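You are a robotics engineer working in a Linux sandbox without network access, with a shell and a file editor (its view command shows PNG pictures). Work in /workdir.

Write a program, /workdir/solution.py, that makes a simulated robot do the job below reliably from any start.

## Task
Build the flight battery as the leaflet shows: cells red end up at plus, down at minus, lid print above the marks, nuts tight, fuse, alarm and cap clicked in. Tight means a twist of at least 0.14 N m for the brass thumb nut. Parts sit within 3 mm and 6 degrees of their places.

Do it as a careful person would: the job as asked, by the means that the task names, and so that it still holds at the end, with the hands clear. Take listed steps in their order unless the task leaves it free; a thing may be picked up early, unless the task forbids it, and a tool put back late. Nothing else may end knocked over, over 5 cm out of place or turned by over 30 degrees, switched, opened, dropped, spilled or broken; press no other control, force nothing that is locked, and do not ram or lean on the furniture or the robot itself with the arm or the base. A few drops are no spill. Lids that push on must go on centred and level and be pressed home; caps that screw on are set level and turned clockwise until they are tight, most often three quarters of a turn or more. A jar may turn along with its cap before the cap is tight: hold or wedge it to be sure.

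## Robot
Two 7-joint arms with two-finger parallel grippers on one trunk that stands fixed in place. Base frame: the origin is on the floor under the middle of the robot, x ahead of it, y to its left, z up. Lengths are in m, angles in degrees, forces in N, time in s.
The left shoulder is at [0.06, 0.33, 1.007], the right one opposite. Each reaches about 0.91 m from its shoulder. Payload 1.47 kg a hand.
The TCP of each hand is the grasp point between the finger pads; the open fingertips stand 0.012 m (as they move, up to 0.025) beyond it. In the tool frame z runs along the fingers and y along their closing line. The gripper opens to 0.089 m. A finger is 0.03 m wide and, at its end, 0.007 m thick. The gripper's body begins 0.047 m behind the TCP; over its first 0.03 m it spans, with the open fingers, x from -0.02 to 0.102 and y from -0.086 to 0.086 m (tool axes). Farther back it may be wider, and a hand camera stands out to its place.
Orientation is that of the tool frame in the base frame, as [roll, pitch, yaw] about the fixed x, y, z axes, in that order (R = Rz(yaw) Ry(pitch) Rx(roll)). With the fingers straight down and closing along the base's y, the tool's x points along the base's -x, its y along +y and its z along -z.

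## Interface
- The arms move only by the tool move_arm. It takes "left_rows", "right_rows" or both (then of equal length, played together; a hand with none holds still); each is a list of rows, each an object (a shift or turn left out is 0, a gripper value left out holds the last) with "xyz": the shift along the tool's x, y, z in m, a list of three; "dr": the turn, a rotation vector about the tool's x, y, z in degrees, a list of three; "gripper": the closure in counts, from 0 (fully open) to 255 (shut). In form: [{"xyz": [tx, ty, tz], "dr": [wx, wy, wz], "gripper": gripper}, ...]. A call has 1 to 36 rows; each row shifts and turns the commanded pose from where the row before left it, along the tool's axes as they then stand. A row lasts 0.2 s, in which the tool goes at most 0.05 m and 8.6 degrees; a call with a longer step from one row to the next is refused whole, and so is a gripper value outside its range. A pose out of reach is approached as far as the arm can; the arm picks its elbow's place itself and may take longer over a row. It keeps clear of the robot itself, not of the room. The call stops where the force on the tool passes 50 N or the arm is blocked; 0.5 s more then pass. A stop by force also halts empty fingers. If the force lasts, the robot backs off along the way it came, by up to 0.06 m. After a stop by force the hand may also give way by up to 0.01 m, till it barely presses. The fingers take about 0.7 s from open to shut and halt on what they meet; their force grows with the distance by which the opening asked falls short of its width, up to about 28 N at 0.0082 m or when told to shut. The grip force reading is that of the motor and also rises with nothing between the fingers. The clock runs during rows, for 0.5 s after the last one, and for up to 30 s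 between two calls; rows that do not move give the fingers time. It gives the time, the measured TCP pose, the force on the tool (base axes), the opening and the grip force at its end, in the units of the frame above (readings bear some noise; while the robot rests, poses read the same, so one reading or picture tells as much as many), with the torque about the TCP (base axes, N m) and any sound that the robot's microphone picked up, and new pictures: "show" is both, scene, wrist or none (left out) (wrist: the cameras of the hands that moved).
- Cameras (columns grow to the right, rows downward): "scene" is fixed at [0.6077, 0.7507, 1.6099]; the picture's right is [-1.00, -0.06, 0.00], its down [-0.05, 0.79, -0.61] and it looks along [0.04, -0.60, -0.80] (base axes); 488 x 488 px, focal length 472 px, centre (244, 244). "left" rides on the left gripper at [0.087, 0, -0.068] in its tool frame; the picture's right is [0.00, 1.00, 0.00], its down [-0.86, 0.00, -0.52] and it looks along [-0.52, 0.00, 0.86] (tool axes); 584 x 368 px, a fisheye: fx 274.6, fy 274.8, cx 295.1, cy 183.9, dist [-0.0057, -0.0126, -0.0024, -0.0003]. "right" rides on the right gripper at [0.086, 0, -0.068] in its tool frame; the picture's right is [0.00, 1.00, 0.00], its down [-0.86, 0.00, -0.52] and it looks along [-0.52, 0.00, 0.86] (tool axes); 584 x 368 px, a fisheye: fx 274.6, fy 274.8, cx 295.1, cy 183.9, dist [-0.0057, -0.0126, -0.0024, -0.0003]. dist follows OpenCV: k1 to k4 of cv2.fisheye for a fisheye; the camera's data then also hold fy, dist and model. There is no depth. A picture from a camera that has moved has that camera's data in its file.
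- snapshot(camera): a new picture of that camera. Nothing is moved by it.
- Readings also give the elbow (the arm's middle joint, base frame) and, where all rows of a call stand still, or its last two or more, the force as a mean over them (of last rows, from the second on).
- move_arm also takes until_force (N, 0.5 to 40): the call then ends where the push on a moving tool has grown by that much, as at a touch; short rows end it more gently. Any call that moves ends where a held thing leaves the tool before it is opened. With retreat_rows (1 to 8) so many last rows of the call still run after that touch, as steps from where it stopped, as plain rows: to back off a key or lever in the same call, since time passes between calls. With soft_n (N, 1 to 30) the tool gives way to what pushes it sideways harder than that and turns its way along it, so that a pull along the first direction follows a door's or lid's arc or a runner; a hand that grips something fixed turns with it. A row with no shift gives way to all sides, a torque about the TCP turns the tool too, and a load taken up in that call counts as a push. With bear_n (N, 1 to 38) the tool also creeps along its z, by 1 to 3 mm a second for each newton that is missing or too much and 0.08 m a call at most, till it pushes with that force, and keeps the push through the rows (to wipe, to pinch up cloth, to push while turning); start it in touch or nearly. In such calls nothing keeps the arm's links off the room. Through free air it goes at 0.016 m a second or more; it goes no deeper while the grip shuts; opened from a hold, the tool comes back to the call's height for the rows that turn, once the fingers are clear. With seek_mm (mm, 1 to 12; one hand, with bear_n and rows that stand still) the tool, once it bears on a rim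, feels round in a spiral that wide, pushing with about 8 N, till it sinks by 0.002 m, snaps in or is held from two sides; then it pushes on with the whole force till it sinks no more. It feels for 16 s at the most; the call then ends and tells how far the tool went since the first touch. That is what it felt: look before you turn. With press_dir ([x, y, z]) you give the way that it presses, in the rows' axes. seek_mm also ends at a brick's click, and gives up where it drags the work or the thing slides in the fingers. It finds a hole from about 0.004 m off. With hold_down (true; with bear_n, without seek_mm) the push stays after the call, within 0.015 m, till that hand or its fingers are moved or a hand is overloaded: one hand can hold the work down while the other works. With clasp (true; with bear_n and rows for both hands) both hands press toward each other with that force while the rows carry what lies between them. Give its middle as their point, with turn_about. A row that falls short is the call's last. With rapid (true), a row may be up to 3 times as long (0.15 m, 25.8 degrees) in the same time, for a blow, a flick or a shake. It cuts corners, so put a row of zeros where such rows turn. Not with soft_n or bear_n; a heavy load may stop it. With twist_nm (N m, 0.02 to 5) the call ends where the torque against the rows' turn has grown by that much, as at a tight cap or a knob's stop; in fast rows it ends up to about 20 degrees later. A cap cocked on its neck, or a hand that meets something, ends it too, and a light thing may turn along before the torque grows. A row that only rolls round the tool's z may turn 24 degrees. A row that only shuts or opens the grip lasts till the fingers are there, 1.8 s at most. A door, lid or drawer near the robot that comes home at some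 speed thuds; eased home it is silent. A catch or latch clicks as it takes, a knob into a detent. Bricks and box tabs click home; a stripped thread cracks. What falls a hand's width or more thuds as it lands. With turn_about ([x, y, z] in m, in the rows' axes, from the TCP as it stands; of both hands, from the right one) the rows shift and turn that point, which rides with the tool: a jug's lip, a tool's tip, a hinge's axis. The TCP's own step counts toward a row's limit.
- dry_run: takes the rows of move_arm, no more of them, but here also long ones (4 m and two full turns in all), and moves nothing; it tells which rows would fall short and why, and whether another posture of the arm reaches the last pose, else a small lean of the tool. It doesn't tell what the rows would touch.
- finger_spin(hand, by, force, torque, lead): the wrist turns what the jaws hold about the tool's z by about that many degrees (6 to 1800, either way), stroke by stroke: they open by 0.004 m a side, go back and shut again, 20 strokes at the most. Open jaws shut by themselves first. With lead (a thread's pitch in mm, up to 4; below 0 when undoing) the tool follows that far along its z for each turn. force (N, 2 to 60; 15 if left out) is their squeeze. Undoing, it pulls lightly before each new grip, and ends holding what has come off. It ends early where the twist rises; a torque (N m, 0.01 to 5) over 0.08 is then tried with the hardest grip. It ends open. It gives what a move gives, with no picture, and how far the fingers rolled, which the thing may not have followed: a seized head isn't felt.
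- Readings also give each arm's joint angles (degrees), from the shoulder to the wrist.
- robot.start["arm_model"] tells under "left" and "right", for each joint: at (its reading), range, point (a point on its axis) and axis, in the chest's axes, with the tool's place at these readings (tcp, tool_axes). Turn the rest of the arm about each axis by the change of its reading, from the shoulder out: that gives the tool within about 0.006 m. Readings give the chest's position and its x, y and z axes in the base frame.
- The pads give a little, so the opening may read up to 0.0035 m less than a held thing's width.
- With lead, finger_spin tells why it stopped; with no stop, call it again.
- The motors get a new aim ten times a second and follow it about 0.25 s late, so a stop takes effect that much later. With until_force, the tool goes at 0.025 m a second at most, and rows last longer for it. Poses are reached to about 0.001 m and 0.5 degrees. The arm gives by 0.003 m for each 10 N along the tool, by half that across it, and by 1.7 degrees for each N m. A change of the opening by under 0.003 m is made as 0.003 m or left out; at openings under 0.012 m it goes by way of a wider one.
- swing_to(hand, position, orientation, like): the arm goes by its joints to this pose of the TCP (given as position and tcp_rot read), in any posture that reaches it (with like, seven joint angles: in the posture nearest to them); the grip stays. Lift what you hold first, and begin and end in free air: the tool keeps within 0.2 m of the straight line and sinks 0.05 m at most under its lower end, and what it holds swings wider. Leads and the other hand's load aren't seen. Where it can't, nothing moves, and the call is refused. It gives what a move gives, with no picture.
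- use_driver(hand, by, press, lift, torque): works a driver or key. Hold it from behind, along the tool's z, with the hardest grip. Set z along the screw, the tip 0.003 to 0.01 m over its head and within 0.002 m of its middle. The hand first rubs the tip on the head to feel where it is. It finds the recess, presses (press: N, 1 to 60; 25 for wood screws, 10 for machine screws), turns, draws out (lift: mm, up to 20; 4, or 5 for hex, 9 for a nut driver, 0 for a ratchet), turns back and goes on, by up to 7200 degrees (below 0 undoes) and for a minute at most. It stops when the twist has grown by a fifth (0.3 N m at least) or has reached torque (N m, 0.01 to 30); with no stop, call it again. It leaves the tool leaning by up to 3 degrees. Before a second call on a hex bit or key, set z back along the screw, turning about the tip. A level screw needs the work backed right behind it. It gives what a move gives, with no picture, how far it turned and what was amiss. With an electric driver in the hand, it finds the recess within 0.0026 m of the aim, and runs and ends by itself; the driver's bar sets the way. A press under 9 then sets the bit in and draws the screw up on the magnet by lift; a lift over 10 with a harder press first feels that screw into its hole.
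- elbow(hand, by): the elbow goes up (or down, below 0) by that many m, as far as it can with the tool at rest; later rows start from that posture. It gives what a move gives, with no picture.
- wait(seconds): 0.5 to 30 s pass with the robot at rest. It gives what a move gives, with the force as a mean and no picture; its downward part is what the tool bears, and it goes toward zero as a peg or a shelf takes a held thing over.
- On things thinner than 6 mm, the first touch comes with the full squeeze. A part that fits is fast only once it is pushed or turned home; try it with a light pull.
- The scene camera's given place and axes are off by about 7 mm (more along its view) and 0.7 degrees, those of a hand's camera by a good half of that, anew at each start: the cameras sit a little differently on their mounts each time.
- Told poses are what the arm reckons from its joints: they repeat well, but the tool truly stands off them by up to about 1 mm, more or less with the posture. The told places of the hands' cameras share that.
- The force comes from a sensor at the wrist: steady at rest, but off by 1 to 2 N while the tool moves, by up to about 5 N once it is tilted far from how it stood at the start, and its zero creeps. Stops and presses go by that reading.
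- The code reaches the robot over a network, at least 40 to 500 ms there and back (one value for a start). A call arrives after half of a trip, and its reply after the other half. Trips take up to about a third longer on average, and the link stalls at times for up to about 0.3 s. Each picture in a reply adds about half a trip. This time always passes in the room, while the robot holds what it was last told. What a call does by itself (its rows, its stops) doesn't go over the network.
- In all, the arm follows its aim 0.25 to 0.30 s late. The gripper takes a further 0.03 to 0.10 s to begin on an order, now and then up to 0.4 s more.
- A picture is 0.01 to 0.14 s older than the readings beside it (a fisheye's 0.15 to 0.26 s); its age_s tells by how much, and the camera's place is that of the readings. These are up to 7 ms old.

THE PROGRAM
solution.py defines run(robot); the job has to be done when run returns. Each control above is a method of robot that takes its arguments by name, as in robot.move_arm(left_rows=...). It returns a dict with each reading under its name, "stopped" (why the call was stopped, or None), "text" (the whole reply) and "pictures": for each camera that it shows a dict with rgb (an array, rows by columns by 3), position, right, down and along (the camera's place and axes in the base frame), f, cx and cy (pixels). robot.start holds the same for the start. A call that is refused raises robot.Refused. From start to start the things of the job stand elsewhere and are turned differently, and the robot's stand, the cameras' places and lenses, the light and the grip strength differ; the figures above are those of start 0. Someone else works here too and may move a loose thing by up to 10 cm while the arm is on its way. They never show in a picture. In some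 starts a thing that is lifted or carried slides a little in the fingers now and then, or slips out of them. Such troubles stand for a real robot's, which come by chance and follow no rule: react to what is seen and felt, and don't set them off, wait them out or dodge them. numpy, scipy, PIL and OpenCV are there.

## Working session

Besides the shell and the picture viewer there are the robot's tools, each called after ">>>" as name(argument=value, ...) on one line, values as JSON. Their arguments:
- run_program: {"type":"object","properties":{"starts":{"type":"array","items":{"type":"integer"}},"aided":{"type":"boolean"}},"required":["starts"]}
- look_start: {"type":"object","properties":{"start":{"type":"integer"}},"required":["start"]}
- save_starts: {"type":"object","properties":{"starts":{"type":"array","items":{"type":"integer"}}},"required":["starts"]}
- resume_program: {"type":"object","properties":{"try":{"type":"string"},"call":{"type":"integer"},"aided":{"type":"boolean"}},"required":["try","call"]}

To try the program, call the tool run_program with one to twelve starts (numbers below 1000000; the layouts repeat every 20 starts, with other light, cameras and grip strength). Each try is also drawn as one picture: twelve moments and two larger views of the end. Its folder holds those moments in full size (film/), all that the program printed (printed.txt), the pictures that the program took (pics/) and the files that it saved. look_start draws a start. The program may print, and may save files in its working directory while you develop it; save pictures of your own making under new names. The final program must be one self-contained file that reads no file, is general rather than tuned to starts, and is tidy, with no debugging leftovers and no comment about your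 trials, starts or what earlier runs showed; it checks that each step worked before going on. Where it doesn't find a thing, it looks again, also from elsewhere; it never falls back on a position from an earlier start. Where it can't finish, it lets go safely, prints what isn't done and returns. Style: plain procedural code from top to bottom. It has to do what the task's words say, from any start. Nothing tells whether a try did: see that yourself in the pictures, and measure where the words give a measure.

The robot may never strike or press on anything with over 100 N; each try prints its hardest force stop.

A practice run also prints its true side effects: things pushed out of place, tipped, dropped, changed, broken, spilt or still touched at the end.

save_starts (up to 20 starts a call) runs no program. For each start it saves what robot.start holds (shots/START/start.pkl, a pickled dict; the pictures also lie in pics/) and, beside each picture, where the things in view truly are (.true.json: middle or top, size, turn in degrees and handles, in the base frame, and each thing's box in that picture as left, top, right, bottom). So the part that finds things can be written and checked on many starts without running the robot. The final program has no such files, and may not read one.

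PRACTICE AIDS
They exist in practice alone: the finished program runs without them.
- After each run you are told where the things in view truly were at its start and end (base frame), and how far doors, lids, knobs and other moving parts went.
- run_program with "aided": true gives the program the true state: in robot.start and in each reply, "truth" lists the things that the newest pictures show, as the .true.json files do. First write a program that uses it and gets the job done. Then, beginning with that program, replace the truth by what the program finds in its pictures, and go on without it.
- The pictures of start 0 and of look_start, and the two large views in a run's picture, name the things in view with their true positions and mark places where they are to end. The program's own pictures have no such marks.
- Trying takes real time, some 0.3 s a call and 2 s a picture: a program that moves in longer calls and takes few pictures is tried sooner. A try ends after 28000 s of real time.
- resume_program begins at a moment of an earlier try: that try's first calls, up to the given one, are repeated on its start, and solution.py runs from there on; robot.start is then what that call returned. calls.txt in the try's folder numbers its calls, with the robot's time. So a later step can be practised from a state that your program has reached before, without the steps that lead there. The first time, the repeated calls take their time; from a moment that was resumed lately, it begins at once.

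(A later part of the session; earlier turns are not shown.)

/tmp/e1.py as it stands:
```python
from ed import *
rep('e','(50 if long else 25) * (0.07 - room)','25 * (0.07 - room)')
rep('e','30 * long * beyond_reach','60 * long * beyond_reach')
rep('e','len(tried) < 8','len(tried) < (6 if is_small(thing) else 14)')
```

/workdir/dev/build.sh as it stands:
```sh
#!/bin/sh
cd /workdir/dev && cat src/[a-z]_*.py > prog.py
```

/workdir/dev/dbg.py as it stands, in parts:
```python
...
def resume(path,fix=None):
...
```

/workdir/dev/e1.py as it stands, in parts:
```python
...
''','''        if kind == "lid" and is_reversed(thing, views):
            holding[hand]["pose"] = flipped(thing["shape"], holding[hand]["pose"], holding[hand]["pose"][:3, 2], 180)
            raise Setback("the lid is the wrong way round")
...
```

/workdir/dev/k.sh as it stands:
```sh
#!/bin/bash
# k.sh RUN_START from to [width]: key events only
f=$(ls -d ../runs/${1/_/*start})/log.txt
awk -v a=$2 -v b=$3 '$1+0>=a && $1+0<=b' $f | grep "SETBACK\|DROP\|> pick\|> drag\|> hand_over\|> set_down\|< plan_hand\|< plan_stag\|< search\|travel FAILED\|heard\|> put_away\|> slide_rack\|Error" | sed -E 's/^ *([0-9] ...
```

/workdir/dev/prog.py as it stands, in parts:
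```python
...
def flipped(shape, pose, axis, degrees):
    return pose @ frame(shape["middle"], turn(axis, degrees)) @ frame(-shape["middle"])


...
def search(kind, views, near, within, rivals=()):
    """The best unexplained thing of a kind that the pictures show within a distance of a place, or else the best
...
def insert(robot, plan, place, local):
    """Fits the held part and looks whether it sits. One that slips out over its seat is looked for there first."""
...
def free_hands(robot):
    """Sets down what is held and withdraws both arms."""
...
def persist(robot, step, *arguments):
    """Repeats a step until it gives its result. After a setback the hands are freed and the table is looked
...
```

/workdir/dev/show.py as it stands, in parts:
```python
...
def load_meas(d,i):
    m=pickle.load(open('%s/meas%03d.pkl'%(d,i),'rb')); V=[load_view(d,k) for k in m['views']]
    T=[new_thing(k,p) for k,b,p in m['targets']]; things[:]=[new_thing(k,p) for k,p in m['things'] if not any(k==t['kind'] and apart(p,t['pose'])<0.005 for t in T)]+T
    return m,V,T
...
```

```bash
cd /workdir/dev; cat src/c_vision.py
```

```text
# ---------------------------------------------------------------- pictures

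# Against the table's grey: log red/green, log blue/green, their spreads, least and most brightness.
COLOURS = {
    "table": (0.0, 0.0, 0.04, 0.05, 0.76, 1.15), "wood": (0.21, -0.36, 0.04, 0.08, 0.65, 1.55),
    "orange": (0.5, -0.53, 0.09, 0.14, 0.4, 1.8), "red": (1.0, -0.1, 0.2, 0.12, 0.65, 1.7),
    "brass": (0.26, -0.88, 0.06, 0.17, 0.55, 1.3), "yellow": (0.26, -1.08, 0.05, 0.2, 1.15, 2.0),
    "lime": (0.02, -0.56, 0.05, 0.13, 0.6, 1.8), "green": (-0.6, -0.58, 0.15, 0.11, 0.5, 1.4),
    "blue": (-0.4, 0.35, 0.17, 0.11, 0.45, 1.5), "slate": (0.0, 0.02, 0.05, 0.06, 0.25, 0.68),
    "black": (0.0, -0.01, 0.06, 0.08, 0.0, 0.45), "steel": (0.0, 0.0, 0.06, 0.07, 1.12, 2.0),
    "white": (0.04, -0.06, 0.06, 0.07, 1.1, 2.2),
}
NAMES = list(COLOURS)
VIVID = ("orange", "red", "brass", "yellow", "lime", "green", "blue")  # these can be told in the shade too
WORTH = 120  # edge points err alike, so a body counts for no more than this many in one picture
NARROW_REACHES, WIDE_REACHES = (4, 3, 2, 2, 1.5), (10, 6, 3, 2, 2, 1.5)  # pixels searched for an edge, step by step
LEVEL_DOUBT = spread((8, 8, 0.3), (0.2, 0.2, 4))  # of a thing that stands level, as first found
CROSS = cv2.getStructuringElement(cv2.MORPH_CROSS, (3, 3))


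def project(view, points):
    """Pixels of points given in the camera's frame."""
    x, y, z = points[..., 0], points[..., 1], points[..., 2]
    fx, fy, cx, cy, *dist = view["lens"]
    off = np.sqrt(x * x + y * y) + 1e-9
    angle = np.arctan2(off, z)
    square = angle * angle
    scale = angle / off * (1 + square * (dist[0] + square * (dist[1] + square * (dist[2] + square * dist[3]))))
    return np.stack([cx + fx * x * scale, cy + fy * y * scale], -1).astype(points.dtype)


def pixels_of(view, points):
    return project(view, carry(inverse(view["camera"]), points))


def in_picture(view, pixels, border=4):
    limit = np.array(view["rgb"].shape[1::-1]) - 1 - border
    return (((pixels > border) & (pixels < limit)).all(-1)
            & (np.linalg.norm(pixels - view["lens"][2:4], axis=-1) < view["lens"][0] - border))


def sample(image, pixels, how=cv2.INTER_LINEAR):
    return cv2.remap(image, np.asarray(pixels, np.float32), None, how)


@lru_cache(maxsize=None)
def coarse_rays(lens, size):
    """The rays of a picture at half its size, in the camera's frame."""
    rows, columns = np.mgrid[0.5:size[0]:2, 0.5:size[1]:2]
    x, y = (columns - lens[2]) / lens[0], (rows - lens[3]) / lens[1]
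    angle = off = np.hypot(x, y) + 1e-9
    for _ in range(8):
        angle = off / np.polyval([*lens[:3:-1], 1], angle ** 2)
    return np.dstack([x / off * np.sin(angle), y / off * np.sin(angle), np.cos(angle)]).astype(np.float32)


def hand_thing(hand):
    return {"kind": "hand", "shape": hand_shape(round(readings[hand + "_gripper_width"] / MM)), "pose": tool(hand)}


def tool(hand):
    rotation = Rotation.from_euler("xyz", readings[hand + "_tcp_rot"], degrees=True).as_matrix()
    return frame(readings[hand + "_position"], rotation)


def view_from(hand, picture):
    axes = Rotation.from_matrix(np.transpose([picture["right"], picture["down"], picture["along"]])).as_matrix()
    own = hand_thing(hand)
    own["shape"] = {**own["shape"], "blocks": own["shape"]["blocks"][:-4]}
    return {"rgb": np.asarray(picture["rgb"]), "hands": [own, hand_thing(OTHER[hand])], "hand": hand,
            "width": readings[hand + "_gripper_width"],
            "lens": tuple(map(float, (picture["f"], picture["fy"], picture["cx"], picture["cy"], *picture["dist"]))),
            "camera": frame(picture["position"], axes) @ mounts.get(hand, np.eye(4))}


def table_grey(view):
    """The colour of the bare table, from the plain pixels whose rays end on it."""
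    rays = coarse_rays(view["lens"], view["rgb"].shape[:2]) @ view["camera"][:3, :3].T
    spots = view["camera"][:3, 3] + rays * (TABLE - view["camera"][2, 3]) / np.minimum(rays[..., 2:], -1e-3)
    rgb = view["rgb"][::2, ::2].astype(np.float32)
    plain = (np.abs(spots[..., :2] - (0.7, 0)) < (0.2, 0.6)).all(-1) & (np.ptp(rgb, axis=2) < 0.25 * rgb.max(2))
    plain &= rgb[..., 1] > 0.6 * np.percentile(rgb[..., 1], 70)
    if plain.mean() > 0.08:
        whites[view["hand"]] = np.median(rgb[plain], axis=0)
    return whites.get(view["hand"], np.full(3, 110, np.float32))


def likeness(view):
    """For each colour, how like it each pixel is, from 0 to 255."""
    if view.get("likeness") is None:
        rgb = cv2.GaussianBlur(view["rgb"].astype(np.float32), (0, 0), 0.6) / table_grey(view)
        red, green, blue = np.log(np.moveaxis(rgb, 2, 0) + 0.1)
        light = np.log(rgb.max(2) + 0.01)
        layers = []
        for name, (warm, cool, warm_spread, cool_spread, least, most) in COLOURS.items():
            least *= 0.35 if view.get("shaded") and name in VIVID else 1
            beyond = np.clip(light, float(np.log(least + 0.01)), float(np.log(most))) - light
            square = ((red - green - warm) / warm_spread) ** 2 + ((blue - green - cool) / cool_spread) ** 2
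            layers.append((255 / (1 + (square + (beyond / 0.06) ** 2) / 8) ** 4).astype(np.uint8))
        view["likeness"] = np.array(layers)
    return view["likeness"]


def paint(view, thing):
    """Adds a thing to what a picture is expected to show."""
    eye, shape = inverse(thing["pose"]) @ view["camera"], thing["shape"]
    points = carry(inverse(eye), shape["edges"][0])
    pixels = project(view, points[points[:, 2] > 0]) / 2
    if len(pixels):
        (left, top), (right, bottom) = np.maximum([pixels.min(0) - 2, pixels.max(0) + 3], 0).astype(int)
        rays, label, depth = (image[top:bottom, left:right] for image in (
            coarse_rays(view["lens"], view["rgb"].shape[:2]), view["label"], view["depth"]))
        far, found = (a.reshape(depth.shape) for a in
                      cast(shape["blocks"], eye[:3, 3], rays.reshape(-1, 3) @ eye[:3, :3].T))
        nearer = far < depth
        depth[nearer] = (far + 0.02 * (found == 0) * (thing["kind"] in BOARDS))[nearer]
        label[nearer] = np.array([NAMES.index(b["colour"]) if b["colour"] != "hole" else 0
                                  for b in shape["blocks"]])[found[nearer]]


def expect(views, known):
    """Sets what the pictures should show with only the known things there."""
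    for view in views:
        inside = in_picture(view, project(view, coarse_rays(view["lens"], view["rgb"].shape[:2])))
        view["label"], view["depth"] = np.zeros(inside.shape, np.uint8), np.float32(2) * inside
        for thing in known + view["hands"]:
            paint(view, thing)


def evidence(view, colours):
    """How much better each colour explains the pixels than the known things do, and those things' distances."""
    like = likeness(view)
    label, depth = (cv2.resize(view[name], like.shape[:0:-1], interpolation=cv2.INTER_NEAREST)
                    for name in ("label", "depth"))
    known = np.maximum(np.take_along_axis(like, label[None], 0)[0], like[0]).astype(np.float32)
    gains = []
    for colour in colours:
        own, rival = like[NAMES.index(colour)], known if colour == "wood" else np.maximum(known, like[1]) + 3
        gain = (own - rival) / (own + rival + 5)
        # Blur takes about a pixel off each coloured patch.
        gains.append(gain if colour in ("slate", "black", "wood") else cv2.dilate(gain, CROSS))
    return gains, depth


# ---------------------------------------------------------------- finding parts by their colours

def blocked(eye, points, others, slack=MM):
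    """Which points the other things hide from the eye."""
    rays, far = unit(points - eye), np.linalg.norm(points - eye, axis=1)
    hidden = np.zeros(len(points), bool)
    for other in others:
        offset, back = middle_of(other) - eye, inverse(other["pose"])
        near = np.linalg.norm(offset - rays * np.clip(rays @ offset, 0, far)[:, None], axis=1)
        near = near < other["shape"]["radius"]
        if near.any():
            depth = cast(other["shape"]["blocks"], carry(back, eye), rays[near] @ back[:3, :3].T)[0]
            hidden[near] |= depth < far[near] - slack
    return hidden


def likely_spots(kind, views, count, near, within):
    """The places over the table where a kind's colour shows unexplained in most pictures."""
    shape = shape_of(kind)
    colour = KEY_COLOURS.get(kind, shape["blocks"][0]["colour"])
    step = 4 * MM
    plan = np.moveaxis(np.mgrid[0.486:0.96:step, -0.66:0.66:step], 0, -1).astype(np.float32)
    heights = {"cell": (13, 40), "panel": (6, 52)}.get(kind, (20,) if stands_level(kind) else (5, 10, 15))
    shelves = (28, 62, 84, 102, 116) if pack_parts() else ()  # heights at which a part may lie on the pack
    points = np.stack([np.insert(plan, 2, TABLE + height * MM, axis=2) for height in heights + shelves])
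    allowed = np.linalg.norm(points[..., :2] - near[:2], axis=-1) < within
    allowed[len(heights):] &= over_pack(points[len(heights):])
    total, seen = np.zeros((2,) + points.shape[:-1], np.float32)
    for view in views:
        (gain,), depth = evidence(view, [colour])
        for layer, spots in enumerate(carry(inverse(view["camera"]).astype(np.float32), points)):
            pixels = project(view, spots)
            visible = sample(depth, pixels, cv2.INTER_NEAREST) > np.linalg.norm(spots, axis=-1)
            total[layer] += sample(gain, pixels) * visible
            seen[layer] += visible
    blur = np.clip(0.3 * shape["radius"] / step, 1, 14) if kind != "cell" else 1.5
    strength = np.maximum(total / (seen + 0.5), 0)
    strength = ndimage.gaussian_filter(strength, (0, blur, blur)) * allowed
    peaks = np.argwhere((strength == ndimage.maximum_filter(strength, (3, 5, 5))) & (strength > 0.1 * strength.max()))
    return [points[tuple(peak)] for peak in sorted(peaks, key=lambda peak: -strength[tuple(peak)])[:count]]


def views_of(views, spot, radius):
    """The nearest few pictures that show a place."""
    usable = [view for view in views if in_picture(view, pixels_of(view, spot), -radius / 2 / MM)]
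    return sorted(usable, key=lambda view: np.linalg.norm(view["camera"][:3, 3] - spot))[:4]


def scorer(shape, usable, spot):
    """A function that gives, for poses near the spot, the picture area explained and the area shown."""
    colours, starts = np.unique(shape["colours"], return_index=True)
    layers = [evidence(view, colours) for view in usable]

    def score(poses):
        explained, shown = np.zeros((2, len(poses)))
        for view, (gains, depth) in zip(usable, layers):
            seen = (inverse(view["camera"]) @ poses).astype(np.float32)
            points = shape["points"] @ seen[:, :3, :3].transpose(0, 2, 1) + seen[:, None, :3, 3]
            middles = seen[:, :3, :3] @ shape["middle"] + seen[:, :3, 3]
            sights = (-np.einsum("nij,ni->nj", seen[:, :3, :3], middles) @ SIGHTS.T).argmax(1)
            pixels, far = project(view, points), np.sqrt(np.einsum("...i,...i", points, points))
            areas = shape["areas"][sights] * (sample(depth, pixels, cv2.INTER_NEAREST) > far - 2 * MM)
            areas *= (float(np.linalg.norm(view["camera"][:3, 3] - spot)) / far) ** 2
            for gain, first, last in zip(gains, starts, [*starts[1:], None]):
                explained += (sample(gain, pixels[:, first:last]) * areas[:, first:last]).sum(1)
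            shown += areas.sum(1)
        return explained / max(len(usable), 1), shown / max(len(usable), 1)
    return score


def height_of(shape, poses):
    """How far each pose holds a body above the table and the boards; below 0 where it sinks in."""
    points = shape["corners"] @ poses[..., :3, :3].swapaxes(-1, -2) + poses[..., None, :3, 3]
    heights = points[..., 2] - TABLE
    for board in things:
        if board["kind"] in BOARDS and board["shape"] is not shape:
            plate = distance_to(board["shape"]["blocks"][0], carry(inverse(board["pose"]), points))
            heights = np.minimum(heights, plate)
    return heights.min(-1)


def climb(shape, merit, poses, steps, free=(1, 1, 1, 1, 1, 1)):
    """Improves each pose by trial steps along and about its axes; gives the poses best first."""
    levers = np.sqrt((shape["half"] ** 2).sum() - shape["half"] ** 2)
    moves = np.diag(np.r_[1, 1, 1, 1.3 / levers])[np.array(free, bool)]
    pivot, rows = frame(shape["middle"]), np.arange(len(poses))
    merits = merit(poses)
    for step in steps:
        trials = poses[:, None] @ (pivot @ twisted(np.r_[moves, -moves] * step) @ inverse(pivot))
        found = merit(trials.reshape(-1, 4, 4)).reshape(len(poses), -1)
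        ahead, behind = np.hsplit(found, 2)
        bend = np.maximum(2 * merits[:, None] - ahead - behind, 1e-6)
        joint = poses @ pivot @ twisted(np.clip((ahead - behind) / 2 / bend, -1, 1) @ moves * step) @ inverse(pivot)
        trials = np.concatenate([trials, joint[:, None], poses[:, None]], 1)
        found = np.c_[found, merit(joint), merits]
        poses, merits = trials[rows, found.argmax(1)], found.max(1)
    return poses[np.argsort(-merits)]


def ways_up(kind):
    """Directions in a part's frame that may point up as it lies."""
    if stands_level(kind):
        return [Z]
    if kind in ("cell", "nut"):
        return [turn(Y, angle) @ Z for angle in range(0, 181, 30)]
    ups = [up for up in product((-1, 0, 1), repeat=3) if any(up) and (up[1], up[0]) >= (0, 0)]
    if kind in ("lid", "grid", "panel"):
        return [np.array(up, float) for up in (*ups, (0, -1, 0)) if np.abs(up).sum() == 1 and not up[0]]
    return unit(np.array(ups, float))


def sameness(kind, one, other):
    """How far apart two poses of a part are, in m, where turns that leave it as it looks don't count."""
    shape = shape_of(kind)
    axes = [Z] if kind in ("cell", "nut") else [X, Y] if kind == "panel" else [X, Z]
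    cosines = [(one[:3, :3] @ axis) @ (other[:3, :3] @ axis) for axis in axes]
    cosines = [c if axis is Z or stands_level(kind) or kind == "lid" else abs(c) for c, axis in zip(cosines, axes)]
    apart = np.linalg.norm(carry(one, shape["middle"]) - carry(other, shape["middle"]))
    return apart + np.arccos(np.clip(min(cosines), -1, 1)) * shape["radius"]


def distinct(kind, poses, count):
    kept = []
    for pose in poses:
        if len(kept) < count and all(sameness(kind, pose, other) > 5 * MM for other in kept):
            kept.append(pose)
    return np.array(kept)


def flipped(shape, pose, axis, degrees):
    return pose @ frame(shape["middle"], turn(axis, degrees)) @ frame(-shape["middle"])


def settled(shape, pose):
    """The pose turned into its nearest rest and let down onto what is under it."""
    up = pose[:3, :3] @ shape["rests"][(shape["rests"] @ pose[2, :3]).argmax()]
    middle = frame(carry(pose, shape["middle"]))
    pose = shifted(middle @ frame(rotation=turn_onto(up, Z)) @ inverse(middle) @ pose, 0.01 * Z)
    for _ in range(8):
        pose = shifted(pose, -height_of(shape, pose) * Z)
    return pose


def overlap(thing):
    """The share of a thing's surface that lies well inside the known things."""
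    skin = carry(thing["pose"], thing["shape"]["skin"])
    inside = np.zeros(len(skin), bool)
    for other in things:
        points, blocks = carry(inverse(other["pose"]), skin), other["shape"]["blocks"]
        if np.linalg.norm(middle_of(other) - middle_of(thing)) < other["shape"]["radius"] + thing["shape"]["radius"]:
            inside |= (block_at(blocks, points[:, None] + 2 * MM * AXES) >= 0).all(1)
    return inside.mean()


def thing_near(kind, views, spot, guesses=()):
    """The resting thing near the spot that explains the pictures' colours and edges best."""
    shape = shape_of(kind)
    views = views_of(views, spot, shape["radius"])
    score = scorer(shape, views, spot)
    planar, long = stands_level(kind), shape["radius"] > 0.06
    free = (1, 1, 0, 0, 0, 1) if planar else (1, 1, 1, 1, 1, kind not in ("cell", "nut"))

    def merit(poses):
        height = 0 if planar else height_of(shape, poses) / MM
        return score(poses)[0] - 0.03 * np.maximum(-height - 1, 0) - 0.025 * np.clip(height - 1.5, 0, 8)

    seeds = []
    for up in ways_up(kind):
        poses = np.array([frame(spot, turn(Z, yaw) @ turn_onto(up, Z)) for yaw in range(0, 360, 12)])
        poses = poses @ frame(-shape["middle"])
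        sink = carry(poses[0], shape["edges"][0])[:, 2].min() - TABLE - (0 if planar else 4 * MM)
        poses[:, 2, 3] -= min(sink, 0) if over_pack(spot) else sink
        merits = merit(poses)
        peaks = np.flatnonzero((merits >= np.roll(merits, 1)) & (merits >= np.roll(merits, -1)))
        seeds += list(poses[peaks[np.argsort(-merits[peaks])[:4 if planar else 2]]])
    step = np.clip(0.15 * shape["radius"], 2.5 * MM, 12 * MM)
    poses = distinct(kind, climb(shape, merit, np.array(seeds), step * np.array([1, 1, 0.7]), free), 7)
    poses = climb(shape, merit, poses, np.geomspace(0.7 * step, 1.2 * MM, 6), free)
    if long:
        variants = [poses[0] @ frame(X * shift * MM) for shift in (-50, -25, 25, 50)]
    else:
        variants = [flipped(shape, poses[0], *way) for way in ((Z, 180), (X, 180), (Y, 90), (Y, -90))]
    poses = climb(shape, merit, np.r_[poses, variants], np.array([3, 2, 1.5, 1, 0.7, 0.5]) * MM, free)
    poses = distinct(kind, poses, 3 if planar else 6)
    doubt = LEVEL_DOUBT if planar else spread(3, 8)
    reaches = (12, 9, 6, 4, 3, 2) if long else (4, 3, 2, 1.5)

    def sharpened(pose):
        thing = new_thing(kind, pose)
        (good, count), = measure([[thing]], views, [doubt], reaches=reaches)
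        (explained,), (shown,) = score(thing["pose"][None])
        upright = thing["pose"][2, 2] > 0.96
        return {**thing, "match": explained / (shown + 0.05), "fit": good / (count + 10), "edges": count,
                "merit": merit(thing["pose"][None])[0] + 0.1 * upright - 3 * overlap(thing)}

    merits = merit(poses)
    if long and not planar:
        guesses = [*guesses, settled(shape, poses[0])]
    elif kind == "nut":  # its outline tells little of how it lies
        ways = [turn(Z, yaw) @ turn(Y, tilt) for yaw, tilt in ((0, 0), (0, 180), *product(range(0, 360, 20), [90]))]
        rests = [settled(shape, frame(carry(poses[0], shape["middle"]) - way @ shape["middle"], way)) for way in ways]
        guesses = [*guesses, *climb(shape, merit, np.array(rests), np.array([2, 1, 0.5]) * MM, (1, 1, 1, 0, 0, 0))]
    found = [sharpened(pose) for pose in [*poses[merits >= merits[0] - 0.25], *guesses]]
    if kind in (*BOARDS, "lid"):
        found += [sharpened(flipped(shape, thing["pose"], Z, 180)) for thing in found[:2]]
    most = max(thing["edges"] for thing in found) + 10
    for thing in found:
        thing["merit"] += (2 * thing["fit"] - 0.8) * thing["edges"] / most
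    return max(found, key=lambda thing: thing["merit"])


def search(kind, views, near, within, rivals=()):
    """The best unexplained thing of a kind that the pictures show within a distance of a place, or else the best
    of its rivals. None if none is credible."""
    found = list(rivals)
    for spot in likely_spots(kind, views, 3 if shape_of(kind)["radius"] > 0.06 else 8, near, within):
        found.append(thing_near(kind, views, spot))
        if found[-1]["match"] > 0.55 and found[-1]["fit"] > 0.7:
            return found[-1]
    credible = [thing for thing in found if thing["fit"] > 0.25 and thing["match"] > 0.3 * (1 - thing["fit"])]
    return max(credible, key=lambda thing: thing["merit"], default=None)


def white_border(views, length):
    """The pose of a straight border of that length, roughly along y, beyond which the table's plane looks white.
    None if there is none."""
    xs, ys, steps, found = np.arange(0.78, 1.08, 2 * MM), np.arange(-0.5, 0.5, 4 * MM), 0, []
    for view in views:
        pixels = pixels_of(view, np.concatenate(np.meshgrid(xs, ys, TABLE, indexing="ij"), 2))
        light = np.maximum(sample((view["rgb"] / table_grey(view)).min(2), pixels), 1.05)
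        clear = in_picture(view, pixels)
        steps += np.clip(light[2:] - light[:-2], -0.15, 0.15) * (clear[2:] & clear[:-2])
    rows, columns = np.indices((len(xs) - 2, len(ys)))
    for slope in np.arange(-0.45, 0.451, 0.005) if views else ():
        sheared = sample(steps, np.dstack([columns, rows + slope * ys / (2 * MM)]))
        means = ndimage.uniform_filter1d(sheared, round(length / np.hypot(1, slope) / (4 * MM)), mode="constant")
        row, column = np.unravel_index(means.argmax(), means.shape)
        found.append((means.max(), xs[row + 1] + slope * ys[column], ys[column], -np.arctan(slope) / DEGREE))
    strength, x, y, heading = max(found, default=(0, 0, 0, 0))
    return frame((x, y, TABLE), turn(Z, heading)) if strength > 0.1 else None


# ---------------------------------------------------------------- measuring by edges

def edge_lines(view, camera, points, tangents):
    """For edge points in the base frame: their pixels, the picture's directions across them, and how many
    pixels they go that way as they move along each axis."""
    back = inverse(camera)
    pixels = project(view, carry(back, points))
    slopes = np.stack([project(view, carry(back, points + 1e-5 * axis)) - pixels for axis in (X, Y, Z)], -1) / 1e-5
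    across = unit(np.einsum("nij,nj->ni", slopes, tangents))[:, ::-1] * (-1, 1)
    return pixels, across, np.einsum("ni,nij->nj", across, slopes)


def rises(view, pixels, across, steps):
    """How the colour changes at steps across each edge point."""
    line = pixels[:, None] + across[:, None] * np.r_[steps[0] - 0.5, steps, steps[-1] + 0.5][:, None]
    corner = np.clip(line.min((0, 1)) - 5, 0, np.array(view["rgb"].shape[1::-1]) - 8).astype(int)
    right, bottom = np.maximum(line.max((0, 1)) + 6, corner + 8).astype(int)
    image = cv2.GaussianBlur(view["rgb"][corner[1]:bottom, corner[0]:right].astype(np.float32), (0, 0), 0.6)
    along = across[:, None, ::-1] * (1, -1)
    profile = sum(sample(image, line - corner + side * along, cv2.INTER_CUBIC) for side in (-0.7, 0.7)) / 2
    return profile[:, 2:] - profile[:, :-2]


def likely_offsets(view, thing, eye, points, lines, reach, ways):
    """The edge points' offsets under the one shift of a thing that puts its colours on the right sides of them.
    The ways are the three directions of that shift, each as long as it is free."""
    pixels, across, slopes = lines
    steps, back, blocks = np.arange(-reach - 4, reach + 4.1, 0.5), inverse(thing["pose"]), thing["shape"]["blocks"]
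    names = np.array([-1 if b["colour"] in ("hole", "steel") else NAMES.index(b["colour"]) for b in blocks] + [-1])
    sides = [names[cast(blocks, carry(back, eye), unit(points + side * unit(slopes) - eye) @ back[:3, :3].T)[1]]
             for side in (-0.6 * MM, 0.6 * MM)]
    votes = 0.06 * np.sqrt(np.minimum(np.linalg.norm(rises(view, pixels, across, steps), axis=2), 60))
    for sign, colours in zip((-1, 1), sides):
        for colour in set(colours[(sides[0] != sides[1]) & (colours >= 0)]):
            rows = (colours == colour) & (sides[0] != sides[1])
            like = sample(likeness(view)[colour], pixels[rows, None] + across[rows, None] * steps[:, None])
            like = np.minimum(like / 80, 1)
            votes[rows] += sign * ndimage.correlate1d(like, np.sign(np.arange(-8, 9)) / 8, mode="nearest")
    shifts = np.mgrid[-7:8, -7:8, -7:8].reshape(3, -1) / 7
    shifts = shifts[:, np.linalg.norm(shifts, axis=0) <= 1]
    offsets = np.clip(slopes @ ways @ shifts * reach / np.median(np.linalg.norm(slopes, axis=1)), -reach - 4, reach + 4)
    met = np.take_along_axis(votes, np.round(2 * (offsets - steps[0])).astype(int), 1).mean(0)
    return offsets[:, (met - 0.04 * (shifts ** 2).sum(0)).argmax()]


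def edge_offsets(view, lines, reach, likely=0, outward=None):
    """How many pixels across each edge point the picture's edge lies, and the weight of that. With outward,
    only steps from dark to light that way count."""
    pixels, across, slopes = lines
    pixels, steps = pixels + across * np.reshape(likely, (-1, 1)), np.arange(-reach - 0.5, reach + 0.6, 0.5)
    rise = rises(view, pixels, across, steps)
    if outward is None:
        rise = np.linalg.norm(rise, axis=2)
    else:
        rise = np.maximum(rise.sum(2) * np.sign((slopes * outward).sum(1))[:, None], 0)
    before, at, after, steps = rise[:, :-2], rise[:, 1:-1], rise[:, 2:], steps[1:-1]
    merit = np.sqrt(at) * (at >= before) * (at >= after) * np.exp(-(steps / reach) ** 2)
    peak = np.arange(len(pixels)), merit.argmax(1)
    offsets = steps[peak[1]] + ((before - after) / 4 / np.minimum(before - 2 * at + after, -1e-6))[peak]
    weights = np.clip((at[peak] - 3) / 15, 0, 1) * (merit[peak] > 0) * in_picture(view, pixels, reach + 3)
    return likely + offsets, weights / (1 + (4 * offsets / reach) ** 2) * (2 / reach) ** 2


def twist_terms(pose, points, slopes):
    """The slopes with a twist of the pose that carries the points."""
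    local = slopes @ pose[:3, :3]
    return np.c_[local, np.cross(carry(inverse(pose), points), local)]


def visible_edges(thing, eye, others):
    points, tangents = outline_samples(thing["shape"], carry(inverse(thing["pose"]), eye))
    points, tangents = carry(thing["pose"], points), tangents @ thing["pose"][:3, :3].T
    keep = ~blocked(eye, points, [thing]) & (np.abs((unit(points - eye) * tangents).sum(1)) < 0.95)
    points, tangents = points[keep], tangents[keep]
    aside = unit(np.cross(tangents, points - eye)) * 0.8 * MM
    keep = ~blocked(eye, np.r_[points + aside, points - aside], others, 3 * MM).reshape(2, -1).any(0)
    return points[keep], tangents[keep]


def measure(groups, views, doubts, view_doubts=None, reaches=NARROW_REACHES, axes=None):
    """Fits rigid groups of things to the pictures' edges, each camera being free to shift a little. A doubt is a
    group's spread along and about the given axes, else the base's. The first thing of a group counts most;
    for each of those it gives how many edge points fit, and of how many."""
    axes = axes or [np.eye(3)] * len(groups)
    origins = [frame(middle_of(group[0]), rotation) for group, rotation in zip(groups, axes)]
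    members = [(i, thing, inverse(origins[i]) @ thing["pose"]) for i, group in enumerate(groups) for thing in group]
    origins += [view["camera"] for view in views]
    stiffness = np.concatenate([*doubts, *(view_doubts or [spread(0.4, 0.1)] * len(views))]) ** -2.0
    twists = np.zeros((len(origins), 6))
    for reach in reaches:
        poses = origins @ twisted(twists)
        matrix, pull = np.diag(stiffness), -stiffness * twists.ravel()
        fits = np.zeros((len(groups), 2))
        for (i, thing, _), (j, view) in product(members, enumerate(views, len(groups))):
            first, eye = thing is groups[i][0], poses[j][:3, 3]
            if reach > 4 and not first:
                continue
            points, tangents = visible_edges(thing, eye, all_but(thing) + view["hands"])
            inside = in_picture(view, project(view, carry(inverse(poses[j]), points)), 6)
            points, tangents = points[inside], tangents[inside]
            if len(points):
                lines = edge_lines(view, poses[j], points, tangents)
                ways = origins[i][:3, :3] * doubts[i][:3] / doubts[i][:3].max()
                likely = likely_offsets(view, thing, eye, points, lines, reach, ways) if reach > 4 else 0
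                offsets, weights = edge_offsets(view, lines, min(reach, 4), likely)
                fits[i] += np.multiply(first, (((weights > 0.05) & (np.abs(offsets) < 0.8)).sum(), len(points)))
                weights = weights * WORTH / (WORTH + len(points)) * (1 if first else 0.3)
                terms = np.c_[twist_terms(poses[i], points, lines[2]), -twist_terms(poses[j], points, lines[2])]
                columns = np.r_[6 * i:6 * i + 6, 6 * j:6 * j + 6]
                matrix[np.ix_(columns, columns)] += terms.T @ (terms * weights[:, None])
                pull[columns] += terms.T @ (weights * offsets)
        twists += np.linalg.solve(matrix, pull).reshape(-1, 6)
        for i, thing, offset in members:
            thing["pose"] = origins[i] @ twisted(twists[i]) @ offset
    for view, twist in zip(views, twists[len(groups):]):
        view["refined"] = view["camera"] @ twisted(twist)
    return fits


def calibrate(hand, views):
    """Finds how a camera sits on its mount from the outline of its own fingers at several openings."""
    stiffness, twist = spread(3.5, 0.25) ** -2.0, np.zeros(6)
    for reach in (28, 20, 14, 10, 6, 4, 3, 2, 2, 1.5, 1.5):
        matrix, pull, fits = np.diag(stiffness), -stiffness * twist, []
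        for view in views:
            blocks, pose = finger_blocks(view["width"]), view["hands"][0]["pose"]
            camera = view["camera"] @ twisted(twist)
            points, tangents = edge_samples(blocks, MM)
            eye = carry(inverse(pose), camera[:3, 3])
            aside = unit(np.cross(tangents, points - eye)) * 0.5 * MM
            one, other = (cast(blocks, eye, unit(points + side * aside - eye))[1] >= 0 for side in (-1, 1))
            keep = (one != other) & (points[:, 2] > tip_at(view["width"]) - 24 * MM)
            outward = (aside * np.where(one, 1, -1)[:, None])[keep] @ pose[:3, :3].T
            points, tangents = carry(pose, points[keep]), tangents[keep] @ pose[:3, :3].T
            lines = edge_lines(view, camera, points, tangents)
            offsets, weights = edge_offsets(view, lines, reach, outward=outward)
            terms = -twist_terms(camera, points, lines[2])
            matrix += terms.T @ (terms * weights[:, None])
            pull += terms.T @ (weights * offsets)
            fits += list((weights > 0.05) & (np.abs(offsets) < 0.8))
        twist += np.linalg.solve(matrix, pull)
    if np.mean(fits) > 0.6:
        mounts[hand] = twisted(twist)
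    return hand in mounts
```

```bash
cd /workdir/dev; sed -i 's/holding\[hand\]\["pose"\], holding\[hand\]\["pose"\]\[:3, 2\], 180)/holding[hand]["pose"], Z, 180)/' e1.py; python3 e1.py && ./build.sh && diff prog.py final_041.py; awk 'length>120' prog.py; cat > t68.py <<'EOF'
import re,glob,sys
exec(open('show.py').read().split("def overlay")[0])
bad=0;n=0
for d in sorted(glob.glob('/workdir/runs/04[02]*')+glob.glob('/workdir/runs/03[4-9]*')):
    out=[]
    try: L=list(open(d+'/log.txt'))
    except: continue
    for l in L:
        m=re.search(r'measure#(\d+) (measure_held lid .*; base)',l)
        if m:
            try: M,V,T=load_meas(d,int(m[1]))
            except Exception as e: continue
            t=T[0]
            V=[{**v,'refined':c} for v,c in zip(V,M['refined'])]
            a=is_reversed(t,V); b=is_reversed({**t,'pose':flipped(t['shape'],t['pose'],Z,180)},V)
            n+=1
            if a or not b: out.append('%s:%d%d'%(m[1],a,b))
    if out: print(d[-13:],*out)
print(n)
EOF
python3 t68.py
```

```text
1829,1830d1828
<     misses = thing.get("misses", 0)
<     thing["misses"] = misses + 1
1837c1835
<     require(good >= (0.45 - 0.06 * min(misses, 2)) * count, f"the {kind} is not where it was")
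---
>     require(good >= 0.45 * count, f"the {kind} is not where it was")
1857d1854
<     thing["misses"] = 0
2055,2061d2051
< def loosen(robot, thing):
<     """Gives the hands more room at a part that they do not get hold of."""
<     thing["misses"] = 0
<     if not make_room(robot, thing):
<         drag(robot, thing)
< 
< 
2269,2280d2258
< def is_reversed(lid, views):
<     """Whether the lid's yellow socket shows where its black one should be."""
<     patch = np.moveaxis(np.mgrid[-8:9:2, -4:5:8, 16:21:2], 0, -1).reshape(-1, 3) * MM
<     points, votes = carry(lid["pose"], patch + np.outer((SOCKETS["fuse"], SOCKETS["cap"]), X)[:, None] * MM), []
<     for view in views:
<         pixels = pixels_of({**view, "camera": view["refined"]}, points)
<         hidden = blocked(view["camera"][:3, 3], points.reshape(-1, 3), view["hands"]).reshape(2, -1)
<         _, green, blue = np.moveaxis(np.log(sample(view["rgb"], pixels) + 10.0), 2, 0)
<         votes += list(((green - blue - 0.45) * [[1], [-1]])[in_picture(view, pixels) & ~hidden])
<     return sum(votes) > 0.1 * len(votes) + 3
< 
< 
2294,2296d2271
<         if kind == "lid" and is_reversed(thing, views):
<             holding[hand]["pose"] = flipped(thing["shape"], holding[hand]["pose"], Z, 180)
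<             raise Setback("the lid is the wrong way round")
2514,2516d2488
<     if thing.get("misses", 0) > 2:
<         loosen(robot, thing)
<         return False
2529,2530c2501,2502
<         else:
<             loosen(robot, thing)
---
>         elif not make_room(robot, thing):
>             drag(robot, thing)
042_start1010 148:10 149:10 151:10
150
```

```bash
cd /workdir/dev; cat trace.txt | tr '\n' ' '; echo; ./k.sh 042_1010 780 1000 150; ls ../runs/042_start1010 | grep 'state0[89]' | tr '\n' ' '; cat drops.py
```

```text
calibrate_camera take_stock -search inspect pick set_down insert advance free_hands put_away bring_base_near find_marks -plan_transfer -plan_staging -site_for watch align offer lower_in -misfit -height_over -follow_slide -sits let_go tighten_nuts spin make_fast press_home find_pack slide_rack press  hand_over drag tilt_in -plan_handover grasp check_plug -seen_to_sit make_room slide -push_in 
802 > slide_rack(rack[620 243 750] up[-0. 0.01 1. ] yaw-73 -0.1739)
830 < stage = [plan(right c6 X place lean 5),True] 
830 > pick(lid[ 769 -246 758. ] up[0. 0. 1.] yaw-85 plan(right c6 X place lean 5))
841 > set_down(right P[ 700. -270. 748.] z[ 0. -0. 1.] x[-0. -1. -0.] 0.0290)
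859 > pick(lid[ 699 -270 758. ] up[0. 0. 1.] yaw-90 plan(right c0 Y place lean 0))
875 DROP lid[643 -20 896] up[-0. 0. 1.] yaw-120.1
877 SETBACK watch the lid slipped out of the fingers
909 < search lid[693. -35 749] up[ 0. 0.02 -1. ] yaw47 
909 < search alarm[ 722 -102 746] up[-0.02 -1. 0.02] yaw-122 
921 < handover plan
921 > hand_over(lid[691 -34 750. ] up[ 0. 0. -1.] yaw47 plan(right c1 Y place lean 15) plan(left c0 Y place lean 0 open 58/58) P[545. 241 920. ] z[0 0
921 > pick(lid[691 -34 750. ] up[ 0. 0. -1.] yaw47 plan(right c1 Y place lean 15))
937 DROP lid[549 249 920] up[0. 1. 0.] yaw150.2
994 < stage = [plan(right c1 Y place lean 0),True] 5s
994 > pick(nut[ 548 -251 755] up[-0. -0. 1.] yaw0 plan(right c1 Y place lean 0))
state0802.pkl state0819.pkl state0849.pkl state0870.pkl state0877.pkl state0909.pkl state0954.pkl state0981.pkl # stress harness: opens the fingers at random moments of a carry
import dbg, prog as P, numpy as np
def run(robot,count=4,kinds=('cell','cell','grid','grid','link','panel','panel','lid','lid','nut','fuse','alarm','cap','base')):
    rng=np.random.default_rng(int(abs(np.sum(robot.start['pictures']['left']['rgb'][::7,::7].astype(int)))))
    todo=list(rng.choice(kinds,count,replace=False)); state={'hold':None}
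    class R:
        Refused=robot.Refused; start=robot.start
        def __getattr__(s,n):
            def call(**kw):
                r=getattr(robot,n)(**kw)
                if n in('move_arm','swing_to') and len(P.holding)==1:
                    (h,hold),=P.holding.items(); k=hold['thing']['kind']
                    if state['hold'] is not hold: state.update(hold=hold,at=r['time']+rng.uniform(0,11),skip=k=='cell' and rng.random()<0.5)
                    if k in todo and state['at']<r['time']<state['at']+8 and 'gripper' not in str(kw) and not state['skip']:
                        todo.remove(k); cnt=lambda w:round(np.interp(-w*1000,(-88.8,-66.8,-44,-22.1,-12,0),(0,64,128,192,220,255)))
                        dbg.log('DROP',dbg.fmt({**hold['thing'],'pose':P.frame(r[h+'_position'],P.Rotation.from_euler('xyz',r[h+'_tcp_rot'],degrees=True).as_matrix())@hold['pose']}))
                        robot.move_arm(**{h+'_rows':[{'gripper':cnt(hold['grip']['width']+0.005)}]})
                        r=robot.move_arm(**{h+'_rows':[{'gripper':cnt(P.squeeze_of(hold['grip']))}]}); dbg.G['calls']+=2
                return r
            return call
    dbg.run(R())
```

```bash
cd /workdir/dev; echo -n " loosen -is_reversed" >> trace.txt; awk '$1+0>=921 && $1+0<=985' ../runs/042_start1010/log.txt | grep -v "views\|  \. " | cut -c1-170 | head -40
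```

```text
 921 1371  < inspect = [{},{},{}] 3s
 921 1371  < plan_transfer(lid[691.6 -34.7 750. ] up[ 0.  0. -1.] yaw47.5 m0.91 f0.86 arr [0.0] [0.0346, -0.0201, 0.055]) = None 
 921 1371  < plan_handover(lid[691.6 -34.7 750. ] up[ 0.  0. -1.] yaw47.5 m0.91 f0.86 arr [0.0346, -0.0201, 0.055]) = [plan(right c1.5 Y place lean 15 open 47/47),plan(le
 921 1371  > hand_over(lid[691.6 -34.7 750. ] up[ 0.  0. -1.] yaw47.5 m0.91 f0.86 plan(right c1.5 Y place lean 15 open 47/47) plan(left c0.5 Y place lean 0 open 58/58) P[
 921 1371   > pick(lid[691.6 -34.7 750. ] up[ 0.  0. -1.] yaw47.5 m0.91 f0.86 plan(right c1.5 Y place lean 15 open 47/47))
 921 1371    > grasp(lid[691.6 -34.7 750. ] up[ 0.  0. -1.] yaw47.5 m0.91 f0.86 plan(right c1.5 Y place lean 15 open 47/47))
 926 1384     measure#142 grasp lid 157/174 d[ 0.18  0.08 -0.17] r[-0.  -0.2 -0.1]
 926 1384     measure#143 grasp lid 800/841 d[ 0.12  0.03 -0.12] r[ 0.   0.2 -0. ]
 931 1392    < grasp = 0.0000 
 933 1395   < pick = None 
 937 1400   DROP lid[549.8 249.6 920.4] up[0. 1. 0.] yaw150.2 m0.91 f0.86
 941 1406   measure#144 measure_held lid 53/76 d[ 2.54 -1.69 -0.15] r[-0.  -0.3 -0.3]
 941 1406   < follow_slide(right P[544.9 241.  920.1] z[0.5  0.87 0.  ] x[-0.87  0.5   0.  ]) = False 
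 941 1406   > grasp(lid[552.5 247.9 919.9] up[0.   1.   0.01] yaw149.8 m0.91 f0.86 plan(left c0.5 Y place lean 0 open 58/58) [])
 946 1413    measure#145 grasp lid 229/329 d[-0.1  -1.04  0.27] r[ 0.3  0.6 -0.9]
 946 1413    measure#146 grasp lid 229/329 d[-0.1  -1.07  0.26] r[-0.2  0.9 -0.9]
 951 1422   < grasp = -0.1000 
 951 1422   > let_go(right 0.0470)
 953 1424   < let_go = None 
 954 1428  < hand_over = None 
 954 1428  > insert(plan(left c0.5 Y place lean 0 open 58/58) seat(lid [ 0.  0. 96.]) P[ 0.  0. 96.] z[-0. -0.  1.] x[ 1. -0. -0.])
 954 1428   > offer(left seat(lid [ 0.  0. 96.]) P[ 0.  0. 96.] z[-0. -0.  1.] x[ 1. -0. -0.])
 963 1443    measure#147 is_there grid 73/114 d[ 0.74 -0.34 -0.09] r[-0.   0.  -0.2]
 963 1443    > watch(left seat(lid [ 0.  0. 96.]) P[ 0.  0. 96.] z[-0. -0.  1.] x[ 1. -0. -0.])
 966 1450    < watch = True 
 966 1450    > align([left,right] seat(lid [ 0.  0. 96.]) P[ 0.  0. 96.] z[-0. -0.  1.] x[ 1. -0. -0.] 0.0420)
 970 1452     measure#148 measure_held lid 294/503 d[ 0.17 -0.04 -0.52] r[0.3 0.1 0.1]; base 249/291 d[-0.02  0.38 -0.08] r[-0.  -0.   0.3]
 970 1452     < follow_slide(left P[645.1 -21.2 878. ] z[-0.  0.  1.] x[-0.5  -0.87 -0.  ]) = True 
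 970 1452     measure#149 measure_held lid 291/496 d[ 0.07 -0.06  0.05] r[0.1 0.2 0. ]; base 250/292 d[ 0.03 -0.03 -0.05] r[-0. -0.  0.]
 970 1452     measure#150 follow_studs studs 74/125 d[-0.04  0.26 -0.01] r[0. 0. 0.]
 970 1452     < misfit(lid[645.3 -21.2 887.5] up[-0.   -0.01  1.  ] yaw-120.0 m0.91 f0.86 P[644.9 -20.8 877.9] z[-0.  0.  1.] x[-0.5  -0.87  0.  ]) = 0.0008 
 970 1452    < align = None 
 970 1452   < offer = [left,right] 5s
 970 1452   > lower_in([left,right] seat(lid [ 0.  0. 96.]) P[ 0.  0. 96.] z[-0. -0.  1.] x[ 1. -0. -0.])
 970 1452    > align([left,right] seat(lid [ 0.  0. 96.]) P[ 0.  0. 96.] z[-0. -0.  1.] x[ 1. -0. -0.] 0.0300)
 974 1456     measure#151 measure_held lid 288/505 d[0.26 0.2  0.09] r[0.1 0.2 0.1]; base 256/294 d[ 0.15 -0.03  0.06] r[-0. -0.  0.]
 974 1456     < follow_slide(left P[644.8 -19.7 865.9] z[-0.01  0.    1.  ] x[-0.5  -0.87 -0.  ]) = False 
 974 1456     measure#152 follow_studs studs 62/125 d[-0.11  0.22 -0.01] r[0. 0. 0.]
 974 1456     < misfit(lid[645.  -19.5 875.9] up[-0.  0.  1.] yaw-120.0 m0.91 f0.86 P[645.  -20.7 866.1] z[-0.  0.  1.] x[-0.5  -0.87  0.  ]) = 0.0012 
 974 1456    < align = None 
```

```bash
cd /workdir/dev; ./build.sh; cat > /workdir/solution.py <<'EOT'
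import sys; sys.path.insert(0,'/workdir/dev')
import dbg, prog as P
def fix(r,s):
    try: P.insert(r,*s['args'])
    except P.Setback: pass
    P.persist(r,P.advance,s['args'][1]); P.free_hands(r)
    return True
def run(robot): dbg.run(robot,dbg.resume('/workdir/runs/042_start1010/state0954.pkl',fix))
EOT
```

```text
(no output)
```

>>> resume_program(try="042_start1010", call=954)

```text
start 1010: the program ran to its end; ended at 1614 s after 127 calls; force stops 0; side effects: none; picture: runs/043_start1010/film.png
truly, at the start (base frame, m): pack base middle [0.681, -0.031, 0.8], turned -176.0 degrees; blue cell middle [0.524, 0.228, 0.775], turned -39.0 degrees; blue cell middle [0.62, 0.212, 0.783], turned -74.0 degrees; blue cell middle [0.682, 0.231, 0.783], turned -74.0 degrees; blue cell middle [0.666, 0.288, 0.783], turned -74.0 degrees; blue cell middle [0.606, 0.15, 0.783], turned 46.0 degrees; blue cell middle [0.699, 0.173, 0.783], turned -74.0 degrees; side panel middle [0.77, 0.256, 0.793], turned -74.0 degrees; side panel middle [0.837, 0.275, 0.793], turned -74.0 degrees; cell grid middle [0.719, -0.256, 0.76], turned -86.0 degrees; copper link middle [0.846, -0.024, 0.748], turned 134.0 degrees; copper link middle [0.889, -0.252, 0.748], turned 37.0 degrees; copper link middle [0.591, -0.502, 0.748], turned 160.0 degrees; pack lid middle [0.771, -0.248, 0.758], turned -86.0 degrees; brass thumb nut middle [0.548, -0.252, 0.755], turned 150.0 degrees; brass thumb nut middle [0.575, -0.351, 0.755], turned -3.0 degrees
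truly, at the end (base frame, m): pack base middle [0.61, -0.002, 0.8], turned -120.0 degrees; blue cell middle [0.579, -0.055, 0.781], turned -44.0 degrees; side panel middle [0.624, -0.01, 0.791], turned -120.0 degrees; cell grid middle [0.61, -0.002, 0.823], turned -120.0 degrees; pack lid middle [0.61, -0.002, 0.846], turned -120.0 degrees; brass thumb nut middle [0.548, -0.252, 0.755], turned 150.0 degrees; brass thumb nut middle [0.575, -0.351, 0.755], turned -3.0 degrees; blade fuse middle [0.628, -0.349, 0.752], turned 96.0 degrees; voltage alarm middle [0.722, -0.103, 0.747], turned 58.0 degrees; dust cap middle [0.642, -0.258, 0.754], turned -4.0 degrees; fittings board middle [0.669, -0.26, 0.748], turned -86.0 degrees
```

```bash
cd /workdir/dev; ./k.sh 043_1010 950 1200 150; cat > /workdir/solution.py <<'EOT'
import sys; sys.path.insert(0,'/workdir/dev')
import dbg, prog as P
def fix(r,s):
    P.persist(r,P.advance,s['args'][0]); P.free_hands(r)
    return True
def run(robot): dbg.run(robot,dbg.resume('/workdir/runs/042_start1019/state1644.pkl',fix))
EOT
```

```text
970 travel FAILED right P[ 753 -129 927] z[ 0 0.13 -0.86] x[0.83 0.22 0.52]
973 travel FAILED right P[ 543 -129 927] z[ 0 0.13 -0.86] x[0.83 0.22 0.52]
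987 SETBACK align the lid is the wrong way round
987 > put_away(left)
992 > set_down(left P[610. 450. 740.] z[-0. -0. 1.] x[-0.64 -0.77 -0. ] 0.0580)
1044 > pick(lid[610 450 750. ] up[ 0. -0. 1.] yaw-129 plan(left c0 Y place lean 0))
```

>>> resume_program(try="042_start1019", call=1644)

```text
start 1019: the program ran to its end; ended at 6112 s after 1434 calls; force stops 0; side effects: pack alarm on the floor; picture: runs/044_start1019/film.png
truly, at the start (base frame, m): pack base middle [0.679, -0.069, 0.8], turned 149.0 degrees; blue cell middle [0.619, 0.443, 0.75], turned 177.0 degrees; blue cell middle [0.611, 0.276, 0.783], turned -97.0 degrees; blue cell middle [0.71, 0.282, 0.783], turned -90.0 degrees; blue cell middle [0.683, 0.327, 0.783], turned -97.0 degrees; blue cell middle [0.523, 0.119, 0.775], turned 21.0 degrees; blue cell middle [0.668, 0.208, 0.783], turned -97.0 degrees; side panel middle [0.766, 0.256, 0.793], turned -97.0 degrees; side panel middle [0.835, 0.248, 0.793], turned -97.0 degrees; cell grid middle [0.717, -0.541, 0.759], turned 77.0 degrees; copper link middle [0.815, 0.062, 0.748], turned 135.0 degrees; copper link middle [0.505, -0.342, 0.748], turned -51.0 degrees; copper link middle [0.584, -0.466, 0.756], turned 151.0 degrees; pack lid middle [0.857, -0.358, 0.758], turned 5.0 degrees; brass thumb nut middle [0.55, -0.191, 0.747], turned -42.0 degrees; brass thumb nut middle [0.578, -0.405, 0.755], turned -123.0 degrees
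truly, at the end (base frame, m): pack base middle [0.559, -0.011, 0.8], turned 87.0 degrees; blue cell middle [0.557, -0.048, 0.781], turned -132.0 degrees; blue cell middle [0.555, -0.073, 0.781], turned 2.0 degrees; side panel middle [0.575, -0.012, 0.791], turned -93.0 degrees; side panel middle [0.543, -0.011, 0.791], turned -93.0 degrees; cell grid middle [0.652, 0.001, 0.752], turned 91.0 degrees; copper link middle [0.557, -0.059, 0.824], turned -94.0 degrees; pack lid middle [0.559, -0.01, 0.849], turned 87.0 degrees; brass thumb nut middle [0.55, -0.191, 0.747], turned -42.0 degrees; brass thumb nut middle [0.564, 0.078, 0.854], turned 161.0 degrees; blade fuse middle [0.521, -0.004, 0.744], turned 10.0 degrees; dust cap middle [0.708, -0.31, 0.754], turned 117.0 degrees; cell rack middle [0.719, 0.262, 0.755], turned -97.0 degrees; leaflet middle [1.051, -0.078, 0.873], turned -87.0 degrees; fittings board middle [0.717, -0.388, 0.748], turned -104.0 degrees
Traceback (most recent call last):
  File "/workdir/dev/dbg.py", line 99, in run
    if hook: hook(r)
             ~~~~^^^
  File "/workdir/dev/dbg.py", line 107, in hook
    if fix and fix(r,s): return
               ~~~^^^^^
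  File "solution.py", line 4, in fix
    P.persist(r,P.advance,s['args'][0]); P.free_hands(r)
    ~~~~~~~~~^^^^^^^^^^^^^^^^^^^^^^^^^^
  File "/workdir/dev/prog.py", line 2564, in persist
    raise Setback(trouble or "it does not get any further")
prog.Setback: the alarm does not stay put
```

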